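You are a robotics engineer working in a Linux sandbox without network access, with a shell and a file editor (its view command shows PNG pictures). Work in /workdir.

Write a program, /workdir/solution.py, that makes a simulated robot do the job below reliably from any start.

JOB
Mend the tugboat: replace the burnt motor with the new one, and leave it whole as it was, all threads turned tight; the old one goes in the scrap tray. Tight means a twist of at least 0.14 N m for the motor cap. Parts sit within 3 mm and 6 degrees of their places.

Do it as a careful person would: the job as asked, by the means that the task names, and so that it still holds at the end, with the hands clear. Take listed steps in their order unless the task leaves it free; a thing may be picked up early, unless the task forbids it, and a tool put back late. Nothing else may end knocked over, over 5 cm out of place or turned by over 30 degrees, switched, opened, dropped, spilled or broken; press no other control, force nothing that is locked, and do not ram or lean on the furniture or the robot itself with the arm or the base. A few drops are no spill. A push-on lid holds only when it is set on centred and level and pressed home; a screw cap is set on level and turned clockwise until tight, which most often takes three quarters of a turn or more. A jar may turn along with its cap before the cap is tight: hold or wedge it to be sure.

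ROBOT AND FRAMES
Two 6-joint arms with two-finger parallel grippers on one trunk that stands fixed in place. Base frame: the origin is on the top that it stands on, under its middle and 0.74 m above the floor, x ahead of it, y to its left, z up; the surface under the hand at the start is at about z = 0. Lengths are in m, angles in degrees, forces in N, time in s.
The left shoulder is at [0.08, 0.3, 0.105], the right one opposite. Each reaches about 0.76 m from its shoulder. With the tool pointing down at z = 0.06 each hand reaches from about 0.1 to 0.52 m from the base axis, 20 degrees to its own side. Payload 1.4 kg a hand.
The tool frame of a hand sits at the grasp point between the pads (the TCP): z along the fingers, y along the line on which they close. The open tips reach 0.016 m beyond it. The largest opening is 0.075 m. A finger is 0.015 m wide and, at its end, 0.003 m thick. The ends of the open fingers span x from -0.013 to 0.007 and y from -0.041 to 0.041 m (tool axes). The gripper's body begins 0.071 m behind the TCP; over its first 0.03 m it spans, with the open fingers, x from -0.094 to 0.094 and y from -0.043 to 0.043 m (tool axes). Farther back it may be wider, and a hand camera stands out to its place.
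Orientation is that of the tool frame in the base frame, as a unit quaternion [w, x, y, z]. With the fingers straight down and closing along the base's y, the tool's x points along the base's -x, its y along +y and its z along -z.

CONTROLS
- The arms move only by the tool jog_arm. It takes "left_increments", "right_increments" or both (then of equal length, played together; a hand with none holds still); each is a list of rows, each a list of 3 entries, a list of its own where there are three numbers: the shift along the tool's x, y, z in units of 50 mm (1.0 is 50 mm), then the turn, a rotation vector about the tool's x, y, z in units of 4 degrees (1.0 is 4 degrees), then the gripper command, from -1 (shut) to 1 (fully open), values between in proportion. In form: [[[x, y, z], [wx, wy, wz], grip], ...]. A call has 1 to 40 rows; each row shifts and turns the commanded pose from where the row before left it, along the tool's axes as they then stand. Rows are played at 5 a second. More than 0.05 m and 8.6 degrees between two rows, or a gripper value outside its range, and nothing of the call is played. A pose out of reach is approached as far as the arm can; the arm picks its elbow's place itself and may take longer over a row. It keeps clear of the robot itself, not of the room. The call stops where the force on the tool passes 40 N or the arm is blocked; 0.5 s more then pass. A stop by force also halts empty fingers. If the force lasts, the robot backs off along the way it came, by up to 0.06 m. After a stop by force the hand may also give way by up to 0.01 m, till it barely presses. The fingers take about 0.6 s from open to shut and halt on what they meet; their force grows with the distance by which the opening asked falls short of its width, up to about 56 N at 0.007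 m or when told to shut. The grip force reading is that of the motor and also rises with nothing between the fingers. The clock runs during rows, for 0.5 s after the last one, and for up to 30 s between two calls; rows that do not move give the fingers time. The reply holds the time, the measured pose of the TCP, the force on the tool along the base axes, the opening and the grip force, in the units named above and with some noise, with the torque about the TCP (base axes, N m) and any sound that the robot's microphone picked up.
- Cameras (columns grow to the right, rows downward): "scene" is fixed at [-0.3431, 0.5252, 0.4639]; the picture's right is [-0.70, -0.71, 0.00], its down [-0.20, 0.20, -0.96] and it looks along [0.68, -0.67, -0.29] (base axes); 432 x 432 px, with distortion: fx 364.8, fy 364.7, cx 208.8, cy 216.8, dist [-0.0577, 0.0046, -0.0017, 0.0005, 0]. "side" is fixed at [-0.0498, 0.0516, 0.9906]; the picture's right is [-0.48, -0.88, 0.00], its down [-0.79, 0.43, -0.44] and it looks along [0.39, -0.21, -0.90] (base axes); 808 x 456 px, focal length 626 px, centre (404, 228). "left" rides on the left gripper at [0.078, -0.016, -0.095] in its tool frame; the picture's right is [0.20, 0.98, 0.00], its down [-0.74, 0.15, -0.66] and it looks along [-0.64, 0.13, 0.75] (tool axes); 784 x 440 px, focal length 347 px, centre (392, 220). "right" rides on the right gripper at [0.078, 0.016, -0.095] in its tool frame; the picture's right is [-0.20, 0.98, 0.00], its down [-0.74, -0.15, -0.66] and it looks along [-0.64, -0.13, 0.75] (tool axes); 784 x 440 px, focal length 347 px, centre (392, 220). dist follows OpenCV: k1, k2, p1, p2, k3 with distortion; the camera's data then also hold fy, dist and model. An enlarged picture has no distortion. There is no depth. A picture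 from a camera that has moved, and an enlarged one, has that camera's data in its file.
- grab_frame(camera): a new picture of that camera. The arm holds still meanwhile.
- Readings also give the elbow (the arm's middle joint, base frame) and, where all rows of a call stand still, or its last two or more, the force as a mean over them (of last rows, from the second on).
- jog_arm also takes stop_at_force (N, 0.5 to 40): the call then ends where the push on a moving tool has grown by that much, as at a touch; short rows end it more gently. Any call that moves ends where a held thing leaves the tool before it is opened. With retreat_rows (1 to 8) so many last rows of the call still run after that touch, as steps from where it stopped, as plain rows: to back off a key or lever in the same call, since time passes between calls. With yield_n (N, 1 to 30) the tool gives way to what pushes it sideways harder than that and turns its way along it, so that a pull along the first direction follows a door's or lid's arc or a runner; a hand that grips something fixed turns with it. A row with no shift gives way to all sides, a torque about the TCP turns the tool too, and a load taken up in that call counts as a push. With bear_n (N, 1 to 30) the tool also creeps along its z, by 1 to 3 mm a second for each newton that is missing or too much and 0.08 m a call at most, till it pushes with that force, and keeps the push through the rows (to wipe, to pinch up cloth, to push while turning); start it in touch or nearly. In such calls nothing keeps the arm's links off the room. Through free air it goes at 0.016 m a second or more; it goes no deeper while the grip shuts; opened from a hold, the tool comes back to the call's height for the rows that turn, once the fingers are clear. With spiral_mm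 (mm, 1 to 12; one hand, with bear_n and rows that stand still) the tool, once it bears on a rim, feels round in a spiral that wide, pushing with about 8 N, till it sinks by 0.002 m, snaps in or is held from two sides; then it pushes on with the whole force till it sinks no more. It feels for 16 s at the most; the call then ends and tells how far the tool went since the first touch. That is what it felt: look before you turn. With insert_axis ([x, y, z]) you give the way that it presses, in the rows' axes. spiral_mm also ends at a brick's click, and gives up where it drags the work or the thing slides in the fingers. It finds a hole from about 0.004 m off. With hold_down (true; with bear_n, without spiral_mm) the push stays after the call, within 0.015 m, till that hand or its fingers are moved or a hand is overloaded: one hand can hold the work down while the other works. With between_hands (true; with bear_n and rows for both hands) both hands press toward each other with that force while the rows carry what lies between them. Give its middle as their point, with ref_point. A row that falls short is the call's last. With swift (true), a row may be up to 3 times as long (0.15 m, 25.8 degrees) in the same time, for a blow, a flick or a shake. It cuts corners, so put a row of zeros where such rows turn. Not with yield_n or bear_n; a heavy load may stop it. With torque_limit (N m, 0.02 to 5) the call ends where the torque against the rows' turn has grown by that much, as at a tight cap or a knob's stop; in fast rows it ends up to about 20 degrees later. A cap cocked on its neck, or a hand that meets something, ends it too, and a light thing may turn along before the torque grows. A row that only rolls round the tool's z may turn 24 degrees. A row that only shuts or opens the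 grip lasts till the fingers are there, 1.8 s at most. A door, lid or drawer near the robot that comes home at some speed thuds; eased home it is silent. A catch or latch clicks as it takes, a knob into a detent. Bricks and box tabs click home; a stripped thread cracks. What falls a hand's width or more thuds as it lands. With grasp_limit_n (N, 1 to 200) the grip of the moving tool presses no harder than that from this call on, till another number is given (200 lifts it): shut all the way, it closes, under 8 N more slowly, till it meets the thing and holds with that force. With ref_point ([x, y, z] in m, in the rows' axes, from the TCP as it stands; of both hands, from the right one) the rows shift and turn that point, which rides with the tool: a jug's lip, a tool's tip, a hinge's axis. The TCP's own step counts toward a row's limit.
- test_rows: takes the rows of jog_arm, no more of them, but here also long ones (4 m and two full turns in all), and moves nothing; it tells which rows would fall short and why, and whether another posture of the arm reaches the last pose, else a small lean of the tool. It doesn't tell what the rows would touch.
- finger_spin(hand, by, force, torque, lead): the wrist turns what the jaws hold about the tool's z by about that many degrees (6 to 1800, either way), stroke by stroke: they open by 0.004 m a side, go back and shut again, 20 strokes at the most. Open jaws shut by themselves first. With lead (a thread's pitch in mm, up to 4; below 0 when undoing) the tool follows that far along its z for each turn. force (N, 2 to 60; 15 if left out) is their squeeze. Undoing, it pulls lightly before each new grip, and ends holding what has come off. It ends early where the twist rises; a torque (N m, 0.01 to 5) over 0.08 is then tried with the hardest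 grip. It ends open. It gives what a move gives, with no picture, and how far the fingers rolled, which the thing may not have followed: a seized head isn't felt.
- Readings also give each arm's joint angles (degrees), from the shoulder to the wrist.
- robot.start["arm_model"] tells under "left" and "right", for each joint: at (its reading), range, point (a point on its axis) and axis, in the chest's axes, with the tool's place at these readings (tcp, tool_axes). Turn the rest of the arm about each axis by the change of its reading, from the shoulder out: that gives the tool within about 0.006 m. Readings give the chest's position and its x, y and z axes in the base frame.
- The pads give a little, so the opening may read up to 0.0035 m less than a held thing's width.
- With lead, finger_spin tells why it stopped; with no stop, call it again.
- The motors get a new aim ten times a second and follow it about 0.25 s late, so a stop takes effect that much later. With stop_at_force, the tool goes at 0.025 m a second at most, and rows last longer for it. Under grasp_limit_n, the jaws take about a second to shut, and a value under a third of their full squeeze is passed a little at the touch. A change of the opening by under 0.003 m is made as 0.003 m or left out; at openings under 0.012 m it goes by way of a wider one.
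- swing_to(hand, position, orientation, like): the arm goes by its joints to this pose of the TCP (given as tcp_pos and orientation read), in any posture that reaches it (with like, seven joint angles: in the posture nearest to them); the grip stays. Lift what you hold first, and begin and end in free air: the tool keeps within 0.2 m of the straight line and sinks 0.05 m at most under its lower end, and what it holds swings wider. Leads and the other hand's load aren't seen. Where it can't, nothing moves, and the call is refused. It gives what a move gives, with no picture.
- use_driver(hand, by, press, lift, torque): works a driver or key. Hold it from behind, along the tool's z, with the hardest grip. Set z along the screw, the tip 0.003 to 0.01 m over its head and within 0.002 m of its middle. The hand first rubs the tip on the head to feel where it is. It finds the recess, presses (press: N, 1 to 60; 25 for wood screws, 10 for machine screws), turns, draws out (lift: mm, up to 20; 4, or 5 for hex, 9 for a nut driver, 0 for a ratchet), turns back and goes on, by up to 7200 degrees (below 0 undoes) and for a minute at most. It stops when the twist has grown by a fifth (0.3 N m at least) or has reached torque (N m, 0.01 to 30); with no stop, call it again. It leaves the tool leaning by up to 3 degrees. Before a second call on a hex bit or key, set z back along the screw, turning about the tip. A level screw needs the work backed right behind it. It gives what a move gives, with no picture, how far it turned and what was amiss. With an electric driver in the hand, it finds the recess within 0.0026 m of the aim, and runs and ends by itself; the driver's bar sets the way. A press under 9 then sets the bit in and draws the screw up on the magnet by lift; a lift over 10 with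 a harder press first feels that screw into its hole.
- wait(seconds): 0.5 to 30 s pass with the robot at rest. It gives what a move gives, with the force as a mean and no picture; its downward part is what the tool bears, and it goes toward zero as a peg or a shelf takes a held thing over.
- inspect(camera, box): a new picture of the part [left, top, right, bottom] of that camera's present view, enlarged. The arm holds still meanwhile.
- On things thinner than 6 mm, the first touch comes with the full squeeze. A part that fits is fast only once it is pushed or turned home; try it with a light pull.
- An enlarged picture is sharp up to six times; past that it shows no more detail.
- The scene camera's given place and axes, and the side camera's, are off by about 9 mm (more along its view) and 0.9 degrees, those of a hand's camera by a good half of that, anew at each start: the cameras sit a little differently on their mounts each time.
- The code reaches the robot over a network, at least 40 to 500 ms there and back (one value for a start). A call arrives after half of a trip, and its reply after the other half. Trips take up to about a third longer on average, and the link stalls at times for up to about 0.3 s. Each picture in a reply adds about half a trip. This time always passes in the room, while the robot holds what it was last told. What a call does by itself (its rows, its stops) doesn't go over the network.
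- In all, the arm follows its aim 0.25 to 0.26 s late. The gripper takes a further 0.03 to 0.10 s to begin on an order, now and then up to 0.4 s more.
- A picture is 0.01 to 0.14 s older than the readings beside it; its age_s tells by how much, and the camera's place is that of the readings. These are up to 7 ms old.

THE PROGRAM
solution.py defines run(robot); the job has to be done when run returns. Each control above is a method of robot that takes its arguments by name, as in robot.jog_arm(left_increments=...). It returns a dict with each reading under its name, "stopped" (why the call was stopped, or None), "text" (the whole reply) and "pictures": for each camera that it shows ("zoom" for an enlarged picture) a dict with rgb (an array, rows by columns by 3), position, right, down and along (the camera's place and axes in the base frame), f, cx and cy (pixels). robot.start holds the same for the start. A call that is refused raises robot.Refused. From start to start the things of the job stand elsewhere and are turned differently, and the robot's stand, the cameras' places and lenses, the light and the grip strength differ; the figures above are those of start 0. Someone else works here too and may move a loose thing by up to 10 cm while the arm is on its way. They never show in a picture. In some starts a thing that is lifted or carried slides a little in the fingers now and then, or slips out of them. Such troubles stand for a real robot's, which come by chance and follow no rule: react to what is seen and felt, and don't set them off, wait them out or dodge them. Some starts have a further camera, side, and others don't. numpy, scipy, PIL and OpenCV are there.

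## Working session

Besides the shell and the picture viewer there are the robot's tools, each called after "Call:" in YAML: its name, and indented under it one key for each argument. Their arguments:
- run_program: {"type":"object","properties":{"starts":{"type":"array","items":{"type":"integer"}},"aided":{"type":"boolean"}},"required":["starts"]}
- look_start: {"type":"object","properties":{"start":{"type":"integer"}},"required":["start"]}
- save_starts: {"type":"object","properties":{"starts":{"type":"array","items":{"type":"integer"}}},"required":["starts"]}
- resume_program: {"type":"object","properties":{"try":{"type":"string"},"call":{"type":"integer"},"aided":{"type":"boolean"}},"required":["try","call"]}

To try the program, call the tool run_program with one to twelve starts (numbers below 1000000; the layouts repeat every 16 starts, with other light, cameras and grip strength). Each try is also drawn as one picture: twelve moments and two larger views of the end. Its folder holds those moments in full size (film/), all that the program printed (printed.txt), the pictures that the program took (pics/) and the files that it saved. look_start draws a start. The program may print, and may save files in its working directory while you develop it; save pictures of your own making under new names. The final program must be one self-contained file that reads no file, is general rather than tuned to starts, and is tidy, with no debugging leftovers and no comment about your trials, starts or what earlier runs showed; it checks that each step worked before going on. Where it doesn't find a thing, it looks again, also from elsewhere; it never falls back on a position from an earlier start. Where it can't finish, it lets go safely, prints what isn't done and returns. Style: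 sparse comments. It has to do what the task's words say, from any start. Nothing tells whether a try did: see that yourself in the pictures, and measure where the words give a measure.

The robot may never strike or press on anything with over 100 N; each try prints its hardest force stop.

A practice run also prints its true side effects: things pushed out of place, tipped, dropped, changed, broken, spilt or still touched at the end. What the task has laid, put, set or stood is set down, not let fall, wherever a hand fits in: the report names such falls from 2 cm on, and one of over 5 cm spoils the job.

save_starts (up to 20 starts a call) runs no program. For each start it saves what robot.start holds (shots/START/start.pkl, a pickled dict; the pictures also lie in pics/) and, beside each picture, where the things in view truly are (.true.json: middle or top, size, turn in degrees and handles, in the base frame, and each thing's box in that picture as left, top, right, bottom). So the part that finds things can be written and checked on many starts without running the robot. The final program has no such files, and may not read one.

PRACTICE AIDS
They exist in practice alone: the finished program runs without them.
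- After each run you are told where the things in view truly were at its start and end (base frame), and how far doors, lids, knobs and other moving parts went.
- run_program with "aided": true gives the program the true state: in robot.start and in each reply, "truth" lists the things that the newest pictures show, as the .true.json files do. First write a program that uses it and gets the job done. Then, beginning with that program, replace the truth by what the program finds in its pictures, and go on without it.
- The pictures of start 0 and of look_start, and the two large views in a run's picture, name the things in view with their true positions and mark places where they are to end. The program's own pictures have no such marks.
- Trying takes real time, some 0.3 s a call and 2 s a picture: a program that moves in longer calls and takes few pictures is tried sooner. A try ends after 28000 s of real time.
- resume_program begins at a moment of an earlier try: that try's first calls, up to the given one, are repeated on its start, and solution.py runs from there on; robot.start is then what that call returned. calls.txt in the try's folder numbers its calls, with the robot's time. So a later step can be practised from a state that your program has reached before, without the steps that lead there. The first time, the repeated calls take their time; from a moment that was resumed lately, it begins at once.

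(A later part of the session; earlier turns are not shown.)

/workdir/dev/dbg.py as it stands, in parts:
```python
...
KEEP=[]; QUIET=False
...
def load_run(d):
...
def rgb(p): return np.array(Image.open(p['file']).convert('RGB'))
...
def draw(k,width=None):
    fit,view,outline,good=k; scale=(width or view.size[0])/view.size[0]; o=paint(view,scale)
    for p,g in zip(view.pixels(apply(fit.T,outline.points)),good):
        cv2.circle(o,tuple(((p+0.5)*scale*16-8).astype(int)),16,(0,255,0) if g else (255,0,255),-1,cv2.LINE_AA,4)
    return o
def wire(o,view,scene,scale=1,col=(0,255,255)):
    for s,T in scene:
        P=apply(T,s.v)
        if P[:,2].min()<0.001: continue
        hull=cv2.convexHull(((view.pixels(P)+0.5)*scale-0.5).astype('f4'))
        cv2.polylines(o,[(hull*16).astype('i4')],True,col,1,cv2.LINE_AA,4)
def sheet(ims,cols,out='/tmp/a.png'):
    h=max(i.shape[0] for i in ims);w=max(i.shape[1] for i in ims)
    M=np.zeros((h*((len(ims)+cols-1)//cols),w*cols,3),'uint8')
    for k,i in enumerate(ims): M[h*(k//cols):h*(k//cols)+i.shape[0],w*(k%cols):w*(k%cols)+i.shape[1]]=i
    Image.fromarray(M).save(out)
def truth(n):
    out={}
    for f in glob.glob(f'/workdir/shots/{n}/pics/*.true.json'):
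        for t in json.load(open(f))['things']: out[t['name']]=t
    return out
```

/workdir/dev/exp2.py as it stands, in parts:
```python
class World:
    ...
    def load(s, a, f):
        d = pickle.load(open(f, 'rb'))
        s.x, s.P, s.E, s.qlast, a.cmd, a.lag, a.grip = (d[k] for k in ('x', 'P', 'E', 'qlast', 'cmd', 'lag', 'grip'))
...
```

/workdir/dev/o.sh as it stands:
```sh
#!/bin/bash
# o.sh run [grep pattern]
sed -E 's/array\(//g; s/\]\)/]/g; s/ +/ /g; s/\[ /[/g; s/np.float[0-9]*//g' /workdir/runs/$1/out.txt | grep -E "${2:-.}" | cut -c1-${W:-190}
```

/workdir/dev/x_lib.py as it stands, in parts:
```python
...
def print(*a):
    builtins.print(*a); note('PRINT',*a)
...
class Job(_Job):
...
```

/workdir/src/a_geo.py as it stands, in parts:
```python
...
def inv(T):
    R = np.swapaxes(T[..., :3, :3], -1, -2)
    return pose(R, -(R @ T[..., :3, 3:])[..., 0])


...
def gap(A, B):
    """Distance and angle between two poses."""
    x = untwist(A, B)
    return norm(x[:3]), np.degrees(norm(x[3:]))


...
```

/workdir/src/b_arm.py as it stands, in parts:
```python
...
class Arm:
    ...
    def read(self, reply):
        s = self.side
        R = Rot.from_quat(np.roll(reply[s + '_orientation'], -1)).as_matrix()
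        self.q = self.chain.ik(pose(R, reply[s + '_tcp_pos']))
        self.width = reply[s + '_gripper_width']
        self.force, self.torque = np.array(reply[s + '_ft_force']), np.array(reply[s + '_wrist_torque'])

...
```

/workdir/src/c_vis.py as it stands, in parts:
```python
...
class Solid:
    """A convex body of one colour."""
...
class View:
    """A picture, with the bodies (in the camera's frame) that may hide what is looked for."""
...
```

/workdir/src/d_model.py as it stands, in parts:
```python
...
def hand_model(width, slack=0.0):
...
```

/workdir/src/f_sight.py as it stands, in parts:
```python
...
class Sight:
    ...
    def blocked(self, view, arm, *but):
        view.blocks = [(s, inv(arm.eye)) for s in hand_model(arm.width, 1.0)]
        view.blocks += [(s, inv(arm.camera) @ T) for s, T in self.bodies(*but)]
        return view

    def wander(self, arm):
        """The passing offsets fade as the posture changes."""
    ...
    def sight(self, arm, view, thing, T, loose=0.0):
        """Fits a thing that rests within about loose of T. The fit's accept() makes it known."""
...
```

```bash
cd /workdir; cat dev/dbg.py; ls runs/031_start0 runs/031_start0/pics | head -40; dev/o.sh 031_start0 | head -70
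```

```text
import json,pickle,glob,os,time,warnings
KEEP=[]; QUIET=False
def note(*a,keep=None):
    if keep is not None: KEEP.append(keep); del KEEP[:-400]
    elif not QUIET: print(*a)
for _n in sorted(glob.glob('/workdir/src/[a-y]_*.py')): exec(compile(open(_n).read(),_n,'exec'))
from PIL import Image
np.set_printoptions(precision=2,suppress=True,linewidth=200,legacy='1.25')
warnings.simplefilter('ignore')
def load_run(d):
    d=d if os.path.isdir(d) else '/workdir/runs/'+d
    log=pickle.load(open(d+'/log.pkl','rb'))
    files=sorted((f for f in glob.glob(d+'/pics/*.png') if not os.path.basename(f).startswith('000')),key=lambda f:int(os.path.basename(f).split('_')[0]))
    n=sum(len(l['r']['pictures']) for l in log); files=files[-n:]
    out=[];last=None;k=0
    for l in log:
        if 'left_tcp_pos' in l['r']: last=l['r']
        for c,p in l['r']['pictures'].items():
            p=dict(p); p['file']=files[k]; k+=1
            out.append((l,last,p))
    return log,out
def rgb(p): return np.array(Image.open(p['file']).convert('RGB'))
def paint(view,scale=1):
    o=(np.clip(view.img/np.percentile(view.img,99),0,1)**0.8*255).astype('uint8')
    return cv2.resize(o,None,fx=scale,fy=scale,interpolation=cv2.INTER_CUBIC)
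def draw(k,width=None):
    fit,view,outline,good=k; scale=(width or view.size[0])/view.size[0]; o=paint(view,scale)
    for p,g in zip(view.pixels(apply(fit.T,outline.points)),good):
        cv2.circle(o,tuple(((p+0.5)*scale*16-8).astype(int)),16,(0,255,0) if g else (255,0,255),-1,cv2.LINE_AA,4)
    return o
def wire(o,view,scene,scale=1,col=(0,255,255)):
    for s,T in scene:
        P=apply(T,s.v)
        if P[:,2].min()<0.001: continue
        hull=cv2.convexHull(((view.pixels(P)+0.5)*scale-0.5).astype('f4'))
        cv2.polylines(o,[(hull*16).astype('i4')],True,col,1,cv2.LINE_AA,4)
def sheet(ims,cols,out='/tmp/a.png'):
    h=max(i.shape[0] for i in ims);w=max(i.shape[1] for i in ims)
    M=np.zeros((h*((len(ims)+cols-1)//cols),w*cols,3),'uint8')
    for k,i in enumerate(ims): M[h*(k//cols):h*(k//cols)+i.shape[0],w*(k%cols):w*(k%cols)+i.shape[1]]=i
    Image.fromarray(M).save(out)
def truth(n):
    out={}
    for f in glob.glob(f'/workdir/shots/{n}/pics/*.true.json'):
        for t in json.load(open(f))['things']: out[t['name']]=t
    return out
runs/031_start0:
calls.txt
film
film.png
log.pkl
out.txt
pics
printed.txt
solution.py
state0.pkl
state36.pkl

runs/031_start0/pics:
000_left.json
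000_left.png
000_right.json
000_right.png
000_scene.json
000_scene.png
000_side.json
000_side.png
001_right.json
001_right.png
004_right.json
004_right.png
005_left.json
005_left.png
008_left.json
008_left.png
011_right.json
011_right.png
012_zoom.json
012_zoom.png
015_right.json
015_right.png
019_left.json
019_left.png
022_left.json
022_left.png
025_left.json
[0] STEP find the boat, the tray and the new motor
[0] real 0 cpu 0
[8] eye right 0.84 150 [-1.02 -2.53 6.37 4.68 -2.81 -0.72]
[8] search boat [(0.29, [300., -163.]), (0.05, [461., -133.]), (0.04, [462., -7.]), (0.04, [515., -116.])]
[8] try boat 0.97 349
[8] see boat 0.97 349 [-0.4 0.8 -0.5 8.8 -16.3 -10.6]
[8] see boat 0.97 268 [0. -0. 0.1 -0.8 0.4 0. ]
[8] search tray []
[8] search new motor [(0.25, [328., -4.]), (0.24, [328., -2.]), (0.23, [188., 163.]), (0.22, [182., 164.]), (0.2, [17., 19.]), (0.19, [90., 198.]), (0.18, [-33., 75.]), (0.17, [179., -18.]),
[9] try new motor 0.9 175
[9] see new motor 0.9 175 [0.2 -7.6 1.1 -337.8 -9.8 0.8]
[11] see boat 0.92 358 [6.2 1.7 -0.8 1.4 -10.4 -4.2]
[11] search tray [(0.12, [226., -306.])]
[11] try tray 0.9 19
[14] eye left 0.83 150 [0.12 0.18 6.84 0.21 1.58 -0.09]
[14] unseen boat 0.77 105
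[16] unseen boat 0.7 51
[18] see boat 0.96 237 [12.9 6.5 2.7 51.9 -27.8 -28.2]
[18] search tray []
[20] see boat 0.98 322 [-1.6 1.7 -0.9 3. 17.7 -1.4]
[20] search tray []
[22] see boat 0.78 91 [0.9 -0.9 -2.9 -7.4 -0.8 1.3]
[22] search tray []
[25] see boat 0.99 166 [-3.3 -0.5 1.1 2.8 7.3 4.3]
[25] search tray []
[27] see boat 0.97 337 [3.2 -0.6 -2. -5.5 -6.5 -6.4]
[27] search tray [(0.18, [226., -323.])]
[27] try tray 0.94 29
[30] see boat 0.88 198 [-0.2 -0.1 0.5 4.9 0.2 -1.9]
[30] search tray []
[32] see boat 0.69 151 [2.3 -1.3 -0.9 -3.2 -1.1 -3.3]
[32] search tray []
[35] unseen boat 0.69 25
[35] search tray []
[35] PRINT Stopped: the tray was not found. Not done: find the boat, the tray and the new motor; take the cabin off; unscrew the cap; set the cap aside; put the burnt motor in the tray; put 
[36] real 108 cpu 15
```

```bash
cd /workdir; dev/o.sh 031_start6 | sed -n '/burnt motor in the tray/,$p' | head -70
```

```text
[153] STEP put the burnt motor in the tray
[153] real 327 cpu 38
[153] choose burnt motor right 9 2 1.4 1.0 1
[157] see boat 0.71 436 [5.7 3.2 0.8 -0.9 -9. -1.4]
[158] measure burnt motor 0.69 91 [0.1 0.1 -0.4 -9.4 -10.2 -1. ] TRUE 158 [0.297, -0.01, 0.063] 0 [0.046, 0.081]
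[160] see boat 0.68 435 [1.5 -0.1 -0.5 -3.8 -2.6 -2.8]
[161] measure burnt motor 0.72 93 [0. 0.2 0. 0.6 -1.6 -0.8] TRUE 161 [0.297, -0.01, 0.063] 0 [0.046, 0.081]
[161] steer burnt motor [-6.38 -4.18 -4.54] 1.5
[163] see boat 0.71 468 [-1.5 -1.9 0.1 -3.4 2. 4.4]
[164] measure burnt motor 0.72 92 [-0.1 0.1 -0.1 0.1 0.5 -0.6] TRUE 164 [0.297, -0.01, 0.063] 0 [0.046, 0.081]
[164] steer burnt motor [-1.05 1.78 -0.76] 0.3
[166] see boat 0.67 493 [-0.7 0.2 -0.1 0.1 0.8 0.7]
[167] measure burnt motor 0.69 87 [-0.2 0.1 0. 0.3 5.1 -0.1] TRUE 167 [0.297, -0.01, 0.063] 0 [0.046, 0.081]
[167] steer burnt motor [2.39 4.28 0.52] 0.8
[169] see boat 0.67 480 [-0.3 0.2 0.1 -0.8 1.4 0.8]
[170] measure burnt motor 0.68 86 [0.1 0. -0.3 -1.3 3.7 0. ] TRUE 170 [0.297, -0.01, 0.063] 0 [0.046, 0.081]
[170] steer burnt motor [-0.56 -0.05 -0.47] 0.3
[172] see boat 0.67 502 [0.8 0.8 0.1 2.6 -1.8 -1. ]
[173] measure burnt motor 0.71 90 [-0. 0.1 0.4 4.8 -5.2 -0.3] TRUE 173 [0.297, -0.01, 0.063] 0 [0.046, 0.081]
[173] steer burnt motor [0.51 0.83 0.13] 0.1
[174] clasp burnt motor 0.0316 0.024 TRUE 174 [0.297, -0.01, 0.063] 0 [0.046, 0.081]
[176] PRINT Trying again: the fingers missed the burnt motor.
[177] choose burnt motor right 9 2 1.1 0.8 1
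[180] see boat 0.69 467 [2. 1.6 0.2 1.5 -2.2 -8.5]
[181] measure burnt motor 0.69 87 [-0. -0. -0.4 -1.5 0.6 -0.5] TRUE 181 [0.297, -0.01, 0.063] 0 [0.046, 0.081]
[183] see boat 0.69 465 [0.4 0.1 0.5 0. 0. -0.3]
[184] measure burnt motor 0.65 83 [0.1 -0.1 -0.2 -1.3 2.6 -0.3] TRUE 184 [0.297, -0.01, 0.063] 0 [0.046, 0.081]
[184] steer burnt motor [0.27 -0.62 3.51] 0.6
[186] see boat 0.66 486 [-0.1 0.4 -0. 0.6 -0.1 -1.4]
[187] measure burnt motor 0.7 89 [-0.1 -0.1 0.3 -1.4 1.3 -0.3] TRUE 187 [0.297, -0.01, 0.063] 0 [0.046, 0.081]
[187] steer burnt motor [1.3 0.86 2.14] 0.7
[189] see boat 0.67 505 [0.1 0.2 -0.1 0.2 0.2 -0.5]
[190] measure burnt motor 0.71 89 [-0.1 0.2 0.1 1.2 -2.2 0.4] TRUE 190 [0.297, -0.01, 0.063] 0 [0.046, 0.081]
[190] steer burnt motor [0.54 -0.17 -0.29] 0.2
[191] clasp burnt motor 0.0316 0.0241 TRUE 191 [0.297, -0.01, 0.063] 0 [0.046, 0.081]
[193] PRINT Trying again: the fingers missed the burnt motor.
[194] choose burnt motor right 9 2 1.1 0.8 1
[197] see boat 0.67 449 [0.8 0.6 -0.4 -0. -1.9 -0.6]
[198] measure burnt motor 0.67 86 [0.1 0. -0.2 3.3 -0.7 -0.3] TRUE 198 [0.297, -0.01, 0.063] 0 [0.046, 0.081]
[200] see boat 0.66 477 [-0.6 -1.3 0. -4.4 1.8 -0.4]
[201] measure burnt motor 0.68 86 [-0.1 -0. 0.2 -4.1 2.3 -0.2] TRUE 201 [0.297, -0.01, 0.063] 0 [0.046, 0.081]
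[201] steer burnt motor [-0.07 0.63 -1.41] 0.2
[203] see boat 0.67 493 [-0.1 0.2 -0.2 -0.4 -0. 0.5]
[204] measure burnt motor 0.69 88 [-0. 0. 0.1 0.4 -0.7 -0.2] TRUE 204 [0.297, -0.01, 0.063] 0 [0.046, 0.081]
[204] steer burnt motor [-1.29 -0.76 -4.64] 0.7
[206] see boat 0.67 500 [-0.2 0. 0.2 -0.2 0.5 1. ]
[207] measure burnt motor 0.71 89 [-0. 0.1 0. 0.4 -0.9 -0.5] TRUE 207 [0.297, -0.01, 0.063] 0 [0.046, 0.081]
[207] steer burnt motor [-0.99 -0.32 -2.28] 0.4
[209] see boat 0.68 508 [-1.2 -1.5 -0. -1.4 1.4 2.7]
[210] measure burnt motor 0.69 87 [0. -0. 0. 0.8 -1.3 -0.5] TRUE 210 [0.297, -0.01, 0.063] 0 [0.046, 0.081]
[210] steer burnt motor [-0.67 -0.05 0.25] 0.1
[211] clasp burnt motor 0.0316 0.024 TRUE 211 [0.297, -0.01, 0.063] 0 [0.046, 0.081]
[213] PRINT Trying again: the fingers missed the burnt motor.
[214] choose burnt motor right 9 2 1.1 0.8 1
[217] see boat 0.67 459 [1.6 1.1 0.6 0.3 -1.1 -4.7]
[218] measure burnt motor 0.69 87 [0. -0. -0.4 -2.2 3.1 0.2] TRUE 218 [0.297, -0.01, 0.063] 0 [0.046, 0.081]
[220] see boat 0.69 465 [0.5 1.2 0.2 3.3 -0.9 -0.7]
[221] measure burnt motor 0.66 84 [0. -0.1 -0. 2.9 -0.7 -0. ] TRUE 221 [0.297, -0.01, 0.063] 0 [0.046, 0.081]
[221] steer burnt motor [0.91 0.36 1.42] 0.2
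[223] see boat 0.69 501 [0.1 -0.1 -0.6 0.5 -2.7 0.1]
[224] measure burnt motor 0.69 87 [-0.1 -0. 0.3 -3.1 1.4 -0.3] TRUE 224 [0.297, -0.01, 0.063] 0 [0.046, 0.081]
[224] steer burnt motor [0.39 -0.02 0.23] 0.2
[226] see boat 0.66 496 [-0.4 -0. -0.1 0.1 1. 0.4]
[227] measure burnt motor 0.7 88 [0. 0.1 0.1 1.2 -2.6 0.5] TRUE 227 [0.297, -0.01, 0.063] 0 [0.046, 0.081]
[227] steer burnt motor [-0.19 -0.82 -3.49] 0.5
[229] see boat 0.68 507 [0.4 0.1 -0.1 0.2 -0.8 0.5]
[230] measure burnt motor 0.71 89 [-0. -0. -0. -0.3 1.1 -0.3] TRUE 230 [0.297, -0.01, 0.063] 0 [0.046, 0.081]
[230] steer burnt motor [0.05 -0.44 -2.15] 0.4
[231] clasp burnt motor 0.023 0.0241 TRUE 231 [0.297, -0.01, 0.063] 0 [0.046, 0.081]
[233] measure burnt motor 0.91 151 [1.7 0.1 0.4 -5.2 18. -5.4] TRUE 233 [0.298, -0.009, 0.095] 0 [0.078, 0.113]
```

```bash
cd /workdir; cat >> dev/dbg.py <<'E'
class Fake:
    def __init__(s,start): s.start=start; s.Refused=Exception
def restore(j,d):
    every=j.things+j.arms; at=lambda i: None if i is None else every[i]
    for a,x in zip(j.arms,d['arms']): a.__dict__.update(x); a.load=at(x['load'])
    for t,(on,local,last) in zip(j.things,d['things']): t.on,t.local,t.last=at(on),local,last
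    j.doubt,j.busy,j.fixtures=d['doubt'],at(d['busy']),[(Solid(v*1000),T) for v,T in d['fixtures']]
    if j.boat.local is not None: j.boat.model=j.boat.hull
    if 'seen' in d: j.chart.seen,j.chart.bare=d['seen'],d['bare']
def job_of(run):
    st=pickle.load(open('/workdir/shots/1/start.pkl','rb'))
    fs=sorted(glob.glob(f'/workdir/runs/{run}/state*.pkl'),key=lambda f:int(f.split('state')[-1][:-4]))
    d=pickle.load(open(fs[-1],'rb')); st['arm_model']=d['model']
    j=Job(Fake(st)); restore(j,d); return j
def at_call(j,pics,n,but=()):
    l,last,p=[x for x in pics if x[0]['n']==n][0]
    restore(j,l['state']); arm=[a for a in j.arms if a.side==l['kw']['camera']][0]
    view=View(np.float32(rgb(p))*arm.gain,p['f'],np.array([p['cx'],p['cy']])-0.5)
    return arm,view
E
cat > dev/v1.py <<'E'
import sys; exec(open('/workdir/dev/dbg.py').read())
run=sys.argv[1]; j=job_of(run); log,pics=load_run(run); ims=[]
for n in map(int,sys.argv[2:]):
    arm,view=at_call(j,pics,n); j.wander(arm)
    fit=j.sight(arm,j.blocked(view,arm,j.boat),j.boat,j.boat.T)
    print(n,fit.share,fit.count,arm.bias,arm.drift)
    o=draw(KEEP[-1]); wire(o,view,[(s,inv(arm.eye)) for s in hand_model(arm.width)[1:]]); ims.append(o)
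sheet(ims,2 if len(ims)>1 else 1)
E
python3 dev/v1.py 031_start6 157 172 229 129
```

```text
157 0.7061688311688312 435 [-1.55 -0.03 -0.36  0.05  0.43  2.22] [-0.    0.    0.   -0.   -0.02  0.01]
172 0.6742627345844504 503 [-1.01  0.09 -0.35 -0.48  0.5   2.75] [ 0.1  -0.13  0.17 -0.19  0.19  0.11]
229 0.6813333333333333 511 [-0.89  0.1  -0.34 -0.55  0.43  2.71] [ 0.14 -0.1   0.15 -0.13 -0.1  -0.04]Traceback (most recent call last):
  File "/workdir/dev/v1.py", line 4, in <module>
    arm,view=at_call(j,pics,n); j.wander(arm)
             ~~~~~~~^^^^^^^^^^
  File "<string>", line 62, in at_call
IndexError: list index out of range
```

```bash
cd /workdir; python3 dev/v1.py 031_start6 157 172 229 206
```

```text
157 0.7061688311688312 435 [-1.55 -0.03 -0.36  0.05  0.43  2.22] [-0.    0.    0.   -0.   -0.02  0.01]
172 0.6742627345844504 503 [-1.01  0.09 -0.35 -0.48  0.5   2.75] [ 0.1  -0.13  0.17 -0.19  0.19  0.11]
229 0.6813333333333333 511 [-0.89  0.1  -0.34 -0.55  0.43  2.71] [ 0.14 -0.1   0.15 -0.13 -0.1  -0.04]
206 0.6693440428380187 500 [-0.92  0.1  -0.35 -0.53  0.46  2.72] [ 0.28 -0.13  0.14 -0.19  0.1  -0.02]
```

View /tmp/a.png

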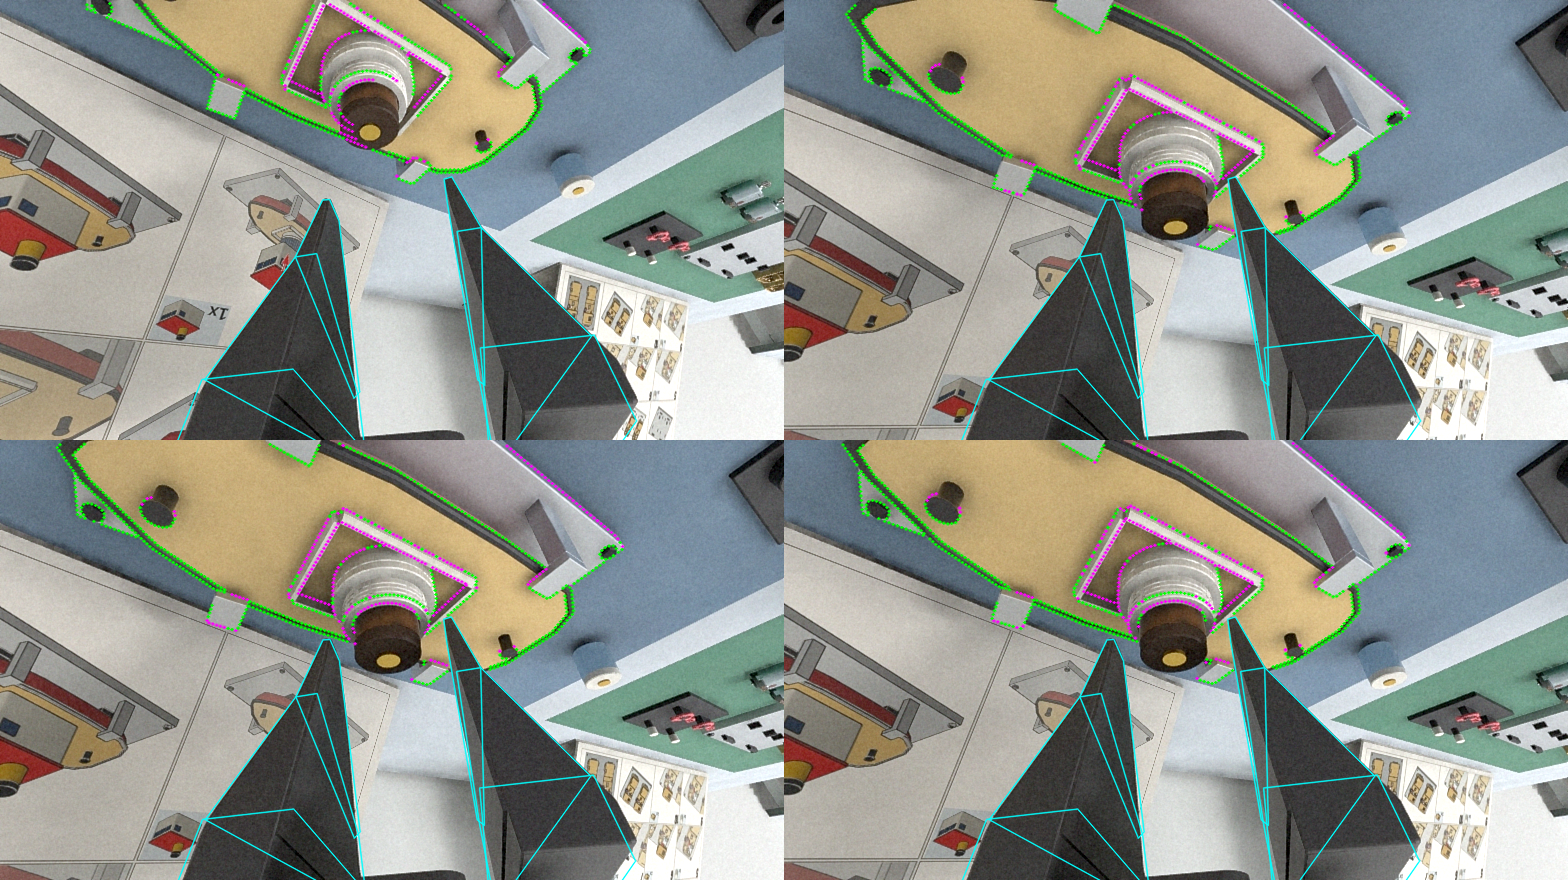

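```bash
cd /workdir; ls shots; cat > /tmp/t.py <<'E'
exec(open('/workdir/dev/dbg.py').read())
for n in range(16):
    t=truth(n)
    if n==0:
        for k,v in t.items(): print(k,{a:b for a,b in v.items() if a!='box'})
    print(n,[(k[:10],v.get('size')) for k,v in t.items() if any(w in k for w in('cabin','tug','hull','boat','cap'))])
j=job_of('031_start6'); log,pics=load_run('031_start6')
arm,view=at_call(j,pics,229); j.wander(arm)
fit=j.sight(arm,j.blocked(view,arm,j.boat),j.boat,j.boat.T)
o=draw(KEEP[-1],784*4); sheet([o[150:1050,1050:2150]],1)
E
python3 /tmp/t.py | cut -c1-330
```

```text
0
1
10
11
12
13
14
15
16
17
18
19
2
20
21
22
23
24
25
26
27
28
29
3
30
31
4
5
6
7
8
9
new motor {'name': 'new motor', 'centre': [0.337, 0.005, 0.012], 'size': [0.024, 0.024, 0.035], 'yaw': -49.0, 'tilt': 90, 'foot_top_z': [-0.002, 0.026]}
boat cabin {'name': 'boat cabin', 'centre': [0.297, -0.16, 0.08], 'size': [0.074, 0.054, 0.072], 'yaw': -90.0, 'tilt': 0, 'foot_top_z': [0.044, 0.116]}
scrap tray {'name': 'scrap tray', 'centre': [0.227, -0.345, 0.011], 'size': [0.1, 0.08, 0.022], 'yaw': -90.0, 'tilt': 0, 'foot_top_z': [0.0, 0.022]}
push pin {'name': 'push pin', 'centre': [0.357, 0.231, 0.017], 'size': [0.008, 0.008, 0.013], 'yaw': -90.0, 'tilt': 0, 'foot_top_z': [0.01, 0.023]}
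drive link {'name': 'drive link', 'centre': [0.324, 0.232, 0.017], 'size': [0.028, 0.019, 0.003], 'yaw': -90.0, 'tilt': 0, 'foot_top_z': [0.015, 0.018]}
link stand {'name': 'link stand', 'centre': [0.337, 0.258, 0.009], 'size': [0.104, 0.068, 0.018], 'yaw': -90.0, 'tilt': 0, 'foot_top_z': [0.0, 0.018]}
leaflet {'name': 'leaflet', 'centre': [0.531, 0.43, 0.133], 'size': [0.42, 0.193, 0.265], 'yaw': -90.0, 'tilt': 0, 'foot_top_z': [0.0, 0.265]}
drive motor {'name': 'drive motor', 'centre': [0.244, 0.23, 0.008], 'size': [0.02, 0.037, 0.015], 'yaw': -94.0, 'tilt': 0, 'foot_top_z': [0.0, 0.015]}
drive cover {'name': 'drive cover', 'centre': [0.167, 0.19, 0.006], 'size': [0.056, 0.037, 0.012], 'yaw': -87.0, 'tilt': 0, 'foot_top_z': [0.0, 0.013]}
motor stand {'name': 'motor stand', 'centre': [0.177, 0.0, 0.006], 'size': [0.072, 0.04, 0.012], 'yaw': -90.0, 'tilt': 0, 'foot_top_z': [0.0, 0.012]}
0 [('boat cabin', [0.074, 0.054, 0.072])]
1 [('boat cabin', [0.074, 0.054, 0.072])]
2 [('boat cabin', [0.074, 0.054, 0.072])]
3 [('boat cabin', [0.074, 0.054, 0.072])]
4 [('boat cabin', [0.074, 0.054, 0.072])]
5 [('boat cabin', [0.074, 0.054, 0.072])]
6 [('boat cabin', [0.074, 0.054, 0.072])]
7 [('boat cabin', [0.074, 0.054, 0.072])]
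8 [('boat cabin', [0.074, 0.054, 0.072])]
9 [('boat cabin', [0.074, 0.054, 0.072])]
10 [('boat cabin', [0.074, 0.054, 0.072])]
11 [('boat cabin', [0.074, 0.054, 0.072])]
12 [('boat cabin', [0.074, 0.054, 0.072])]
13 [('boat cabin', [0.074, 0.054, 0.072])]
14 [('boat cabin', [0.074, 0.054, 0.072])]
15 [('boat cabin', [0.074, 0.054, 0.072])]
```

View /tmp/a.png

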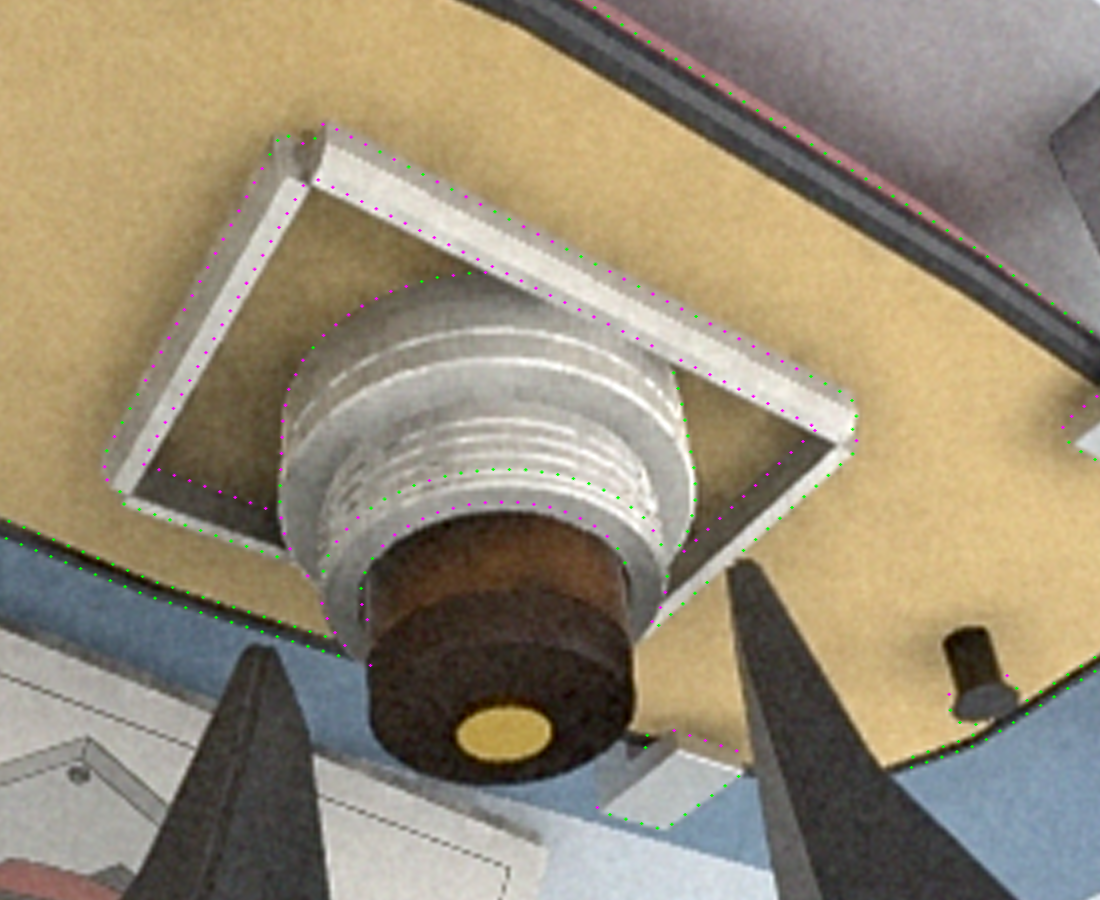

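```bash
cd /workdir; cat > /tmp/t.py <<'E'
exec(open('/workdir/dev/dbg.py').read())
for n in range(0,32):
    st=pickle.load(open(f'/workdir/shots/{n}/start.pkl','rb'))
    print(n,[(c,round(p['f'],1),p['cx'],p['cy'],p['rgb'].shape[:2],p.get('dist')) for c,p in st['pictures'].items() if c in('left','right')]) if n in(0,3,6,7) or any('dist' in st['pictures'][c] or abs(st['pictures'][c]['f']-347)>1 for c in('left','right')) else 0
E
python3 /tmp/t.py | cut -c1-330; for r in 3 6 7; do echo $r; dev/o.sh 031_start$r 'see boat|unseen boat' | awk '{printf "%s%s/%s ",$1,$4,$5}'; echo; done
```

```text
0 [('right', 347.1, 392.0, 220.0, (440, 784), None), ('left', 347.1, 392.0, 220.0, (440, 784), None)]
3 [('right', 347.1, 392.0, 220.0, (440, 784), None), ('left', 347.1, 392.0, 220.0, (440, 784), None)]
6 [('right', 347.1, 392.0, 220.0, (440, 784), None), ('left', 347.1, 392.0, 220.0, (440, 784), None)]
7 [('right', 347.1, 392.0, 220.0, (440, 784), None), ('left', 347.1, 392.0, 220.0, (440, 784), None)]
3
[13]0.98/328 [13]0.98/224 [16]0.8/227 [19]0.9/254 [23]0.95/158 [26]0.97/160 [29]0.91/199 [32]0.87/220 [35]0.89/217 [38]0.88/215 [41]0.89/222 [47]0.77/82 [56]0.77/350 [59]0.8/356 [62]0.66/302 [65]0.66/324 [74]0.7/339 [77]0.69/343 [86]0.67/333 [95]0.68/328 [105]0.69/338 [115]0.69/328 [123]0.0/0 [132]0.66/378 [135]0.64/428 [138]0.6/424 [172]0.86/628 [175]0.85/629 [178]0.86/655 [181]0.85/650 [184]0.84/673 [188]0.84/664 [211]0.71/450 [214]0.73/450 [217]0.7/450 [220]0.72/458 [223]0.68/445 [226]0.72/476 [229]0.71/466 [232]0.72/475 [235]0.68/451 [239]0.76/416 [243]0.7/312 [246]0.73/324 [249]0.69/305 [252]0.66/295 [255]0.67/308 [264]0.64/299 [267]0.67/308 [270]0.65/301 [279]0.68/314 [282]0.65/297 [291]0.68/314 [300]0.66/306 [309]0.65/308 [312]0.66/307 [321]0.65/298 [345]0.85/263 [348]0.84/267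 [351]0.83/267 [354]0.84/266 [357]0.87/221 [360]0.85/215 [363]0.87/220 [366]0.91/211 [369]0.89/208 [387]0.84/269 [390]0.79/211 [393]0.77/206 [396]0.81/205 [399]0.81/224 [402]0.81/208 [405]0.81/209 [408]0.89/207 [411]0.9/212 [429]0.82/243 [432]0.78/206 [435]0.82/206 [438]0.84/214 [441]0.79/201 [444]0.9/209 [447]0.8/208 [450]0.88/215 [468]0.85/192 [471]0.78/198 [474]0.81/185 [477]0.81/209 [480]0.88/211 [483]0.8/205 [486]0.78/204 [489]0.87/218 [506]0.92/95 
6
[8]0.94/453 [8]0.97/362 [13]0.88/254 [19]0.91/310 [22]0.85/226 [25]0.92/96 [28]0.96/121 [31]0.98/125 [34]0.96/159 [37]0.92/166 [43]0.56/145 [52]0.76/373 [55]0.75/385 [58]0.73/404 [61]0.7/396 [70]0.7/390 [73]0.69/383 [76]0.71/389 [79]0.72/396 [88]0.75/407 [91]0.71/396 [94]0.7/384 [104]0.72/396 [114]0.7/383 [117]0.7/383 [120]0.72/395 [123]0.7/386 [133]0.77/411 [136]0.73/399 [139]0.73/396 [147]0.59/125 [157]0.71/436 [160]0.68/435 [163]0.71/468 [166]0.67/493 [169]0.67/480 [172]0.67/502 [180]0.69/467 [183]0.69/465 [186]0.66/486 [189]0.67/505 [197]0.67/449 [200]0.66/477 [203]0.67/493 [206]0.67/500 [209]0.68/508 [217]0.67/459 [220]0.69/465 [223]0.69/501 [226]0.66/496 [229]0.68/507 [259]0.7/367 [262]0.71/357 [265]0.68/350 [268]0.69/367 [271]0.68/367 [274]0.64/333 [277]0.66/362 [280]0.64/347 [283]0.66/353 [286]0.66/355 [289]0.65/350 [292]0.65/347 [295]0.64/324 [298]0.65/338 [301]0.64/327 [304]0.62/331 [307]0.63/327 [310]0.63/333 [313]0.64/325 [316]0.58/308 [320]0.67/363 [335]0.7/445 [338]0.69/432 [341]0.7/441 [344]0.7/440 [347]0.65/421 [350]0.64/411 [353]0.64/415 [356]0.64/422 [359]0.62/398 [362]0.67/435 [365]0.65/424 [368]0.62/390 [371]0.61/390 [374]0.61/390 [378]0.71/381 [382]0.5/228 [387]0.56/270 [390]0.58/273 [393]0.51/268 [398]0.58/274 [401]0.5/261 
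7
[8]0.91/357 [8]0.92/266 [11]0.86/197 [14]0.95/324 [16]0.94/287 [20]0.95/163 [23]0.97/169 [26]0.96/169 [29]0.86/177 [32]0.9/205 [38]0.45/137 [47]0.64/285 [50]0.64/287 [53]0.64/310 [56]0.62/328 [59]0.62/331 [62]0.61/325 [65]0.62/329 [74]0.62/315 [77]0.63/328 [86]0.63/332 [95]0.64/332 [105]0.64/330 [115]0.63/326 [123]0.0/0 [132]0.75/377 [135]0.75/372 [138]0.72/379 [141]0.63/352 [149]0.71/399 [152]0.63/413 [155]0.59/421 [163]0.74/364 [166]0.72/360 [169]0.71/377 [172]0.65/363 [180]0.7/399 [183]0.63/420 [186]0.6/422 [194]0.7/344 [197]0.71/381 [200]0.68/383 [208]0.69/391 [211]0.64/428 [214]0.59/414 [222]0.72/357 [225]0.71/357 [228]0.71/382 [231]0.66/367 
```

```bash
cd /workdir; ls dev; cat > /tmp/t.py <<'E'
exec(open('/workdir/dev/dbg.py').read())
QUIET=True
views=[]
for run in('031_start3','031_start6','031_start7'):
    j=job_of(run); log,pics=load_run(run); last=None
    for l,_,p in pics:
        if l['name']!='grab_frame' or l['n']<20: continue
        restore(j,l['state']); arm=[a for a in j.arms if a.side==l['kw']['camera']][0]
        if last is not None and gap(last,arm.camera)[0]<0.012: continue
        view=View(np.float32(rgb(p))*arm.gain,p['f'],np.array([p['cx'],p['cy']])-0.5); j.wander(arm)
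        fit=j.sight(arm,j.blocked(view,arm,j.boat),j.boat,j.boat.T)
        if fit.share>0.5 and fit.count>150:
            last=arm.camera
            views.append(dict(run=run,n=l['n'],file=p['file'],gain=arm.gain,f=view.f,c=view.c,blocks=[(s.v,T) for s,T in view.blocks],T=fit.T))
            print(run,l['n'],arm.side,round(fit.share,2),fit.count,(inv(fit.T)[:3,3]*1e3).round())
pickle.dump(views,open('/workdir/dev/boatviews.pkl','wb'))
E
python3 /tmp/t.py
```

```text
arm.py
armmodel.py
ba.py
dbg.py
e1.py
e10.py
e11.py
e12.py
e13.py
e14.py
e15.py
e16.py
e17.py
e18.py
e19.py
e2.py
e20.py
e21.py
e22.py
e3.py
e4.py
e5.py
e6.py
e7.py
e8.py
e9.py
exp2.py
explib.py
fpar.json
kin.py
mk.sh
model.py
o.sh
out.txt
par.json
par2.json
sh.py
t1.py
t10.py
t11.py
t12.py
t13.py
t14.py
t2.py
t3.py
t4.py
t5.py
t6.py
t7.py
t8.py
t9.py
u1.py
u2.py
v1.py
vis.py
x_lib.py
031_start3 23 left 0.95 158 [-117.  -18.  198.]
031_start3 29 left 0.91 199 [-114.  -17.  153.]
031_start3 32 left 0.87 220 [-114.  -17.  140.]
031_start3 45 left 0.83 260 [-117.  -16.  193.]
031_start3 56 left 0.77 350 [-95.  60. 176.]
031_start3 62 left 0.66 303 [-97.  60. 150.]
031_start3 65 left 0.67 329 [-96.  61. 138.]
031_start3 132 left 0.66 378 [ -48. -114.  157.]
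031_start3 135 left 0.65 430 [ -47. -113.  138.]
031_start3 138 left 0.6 425 [ -47. -114.  124.]
031_start3 172 left 0.86 626 [-44.  19. 226.]
031_start3 178 left 0.86 653 [-47.  22. 209.]
031_start3 184 left 0.83 671 [-48.  23. 195.]
031_start3 188 left 0.84 667 [-47.  23. 222.]
031_start3 211 left 0.71 447 [ -37. -101.  180.]
031_start3 223 left 0.68 444 [ -40. -105.  158.]
031_start3 239 left 0.75 413 [ -40. -102.  186.]
031_start3 243 left 0.74 328 [106. -30. 179.]
031_start3 249 left 0.69 305 [108. -34. 151.]
031_start3 300 left 0.66 306 [107. -32. 139.]
031_start3 332 left 0.56 160 [-128. -214.  152.]
031_start3 345 left 0.85 263 [-115.  -19.  197.]
031_start3 357 left 0.87 223 [-110.  -19.  154.]
031_start3 387 left 0.85 269 [-116.  -17.  198.]
031_start3 390 left 0.78 210 [-115.  -20.  179.]
031_start3 399 left 0.82 226 [-113.  -19.  144.]
031_start3 429 left 0.82 244 [-119.  -18.  185.]
031_start3 432 left 0.79 207 [-117.  -20.  172.]
031_start3 438 left 0.84 213 [-116.  -19.  135.]
031_start3 468 left 0.86 198 [-119.  -18.  181.]
031_start3 471 left 0.78 198 [-121.  -21.  165.]
031_start3 477 left 0.8 207 [-119.  -19.  128.]
031_start6 22 left 0.85 226 [-227.  -60.  398.]
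031_start6 34 left 0.96 159 [-103.  -13.  154.]
031_start6 41 left 0.85 153 [-103.  -13.  194.]
031_start6 52 left 0.76 371 [-49.  65. 194.]
031_start6 58 left 0.73 401 [-54.  68. 170.]
031_start6 61 left 0.7 394 [-54.  69. 155.]
031_start6 157 right 0.71 435 [ 53. -83. 183.]
031_start6 166 right 0.67 493 [ 62. -84. 158.]
031_start6 172 right 0.67 503 [ 59. -83. 146.]
031_start6 180 right 0.69 467 [ 58. -82. 174.]
031_start6 186 right 0.66 488 [ 59. -83. 156.]
031_start6 197 right 0.67 451 [ 59. -83. 176.]
031_start6 200 right 0.67 481 [ 59. -83. 158.]
031_start6 209 right 0.68 508 [ 58. -82. 145.]
031_start6 217 right 0.67 463 [ 57. -81. 175.]
031_start6 223 right 0.69 498 [ 59. -83. 157.]
031_start6 235 right 0.56 225 [ 169. -180.  136.]
031_start6 259 right 0.69 366 [110. -49. 153.]
031_start6 274 right 0.64 333 [105. -51. 132.]
031_start6 320 right 0.68 363 [106. -53. 151.]
031_start6 335 right 0.7 443 [ 59. -90. 161.]
031_start6 347 right 0.65 421 [ 64. -87. 141.]
031_start6 378 right 0.71 383 [ 67. -90. 164.]
031_start6 387 right 0.56 270 [ 72.  81. 167.]
031_start6 393 right 0.5 265 [ 67.  85. 151.]
031_start6 398 right 0.58 275 [ 69.  85. 170.]
031_start7 20 left 0.95 163 [-120.  -17.  207.]
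031_start7 29 left 0.86 177 [-120.  -11.  163.]
031_start7 36 left 0.83 237 [-121.  -11.  195.]
031_start7 47 left 0.65 289 [-79.  88. 190.]
031_start7 53 left 0.64 310 [-79.  91. 160.]
031_start7 56 left 0.62 330 [-77.  92. 147.]
031_start7 132 left 0.75 377 [-110.  -75.  163.]
031_start7 138 left 0.72 380 [-105.  -75.  143.]
031_start7 141 left 0.63 355 [-105.  -75.  131.]
031_start7 149 left 0.7 399 [ -55. -116.  164.]
031_start7 152 left 0.63 415 [ -54. -117.  143.]
031_start7 163 left 0.73 362 [-105.  -76.  164.]
031_start7 169 left 0.72 382 [-105.  -74.  143.]
031_start7 180 left 0.7 397 [ -55. -117.  164.]
031_start7 183 left 0.63 420 [ -54. -116.  143.]
031_start7 186 left 0.61 425 [ -54. -117.  130.]
031_start7 194 left 0.7 344 [-105.  -74.  164.]
031_start7 197 left 0.71 380 [-104.  -74.  143.]
031_start7 200 left 0.68 385 [-105.  -75.  130.]
031_start7 208 left 0.69 393 [ -55. -116.  164.]
031_start7 211 left 0.64 428 [ -55. -116.  142.]
031_start7 222 left 0.72 357 [-105.  -76.  165.]
031_start7 228 left 0.72 386 [-105.  -74.  142.]
```

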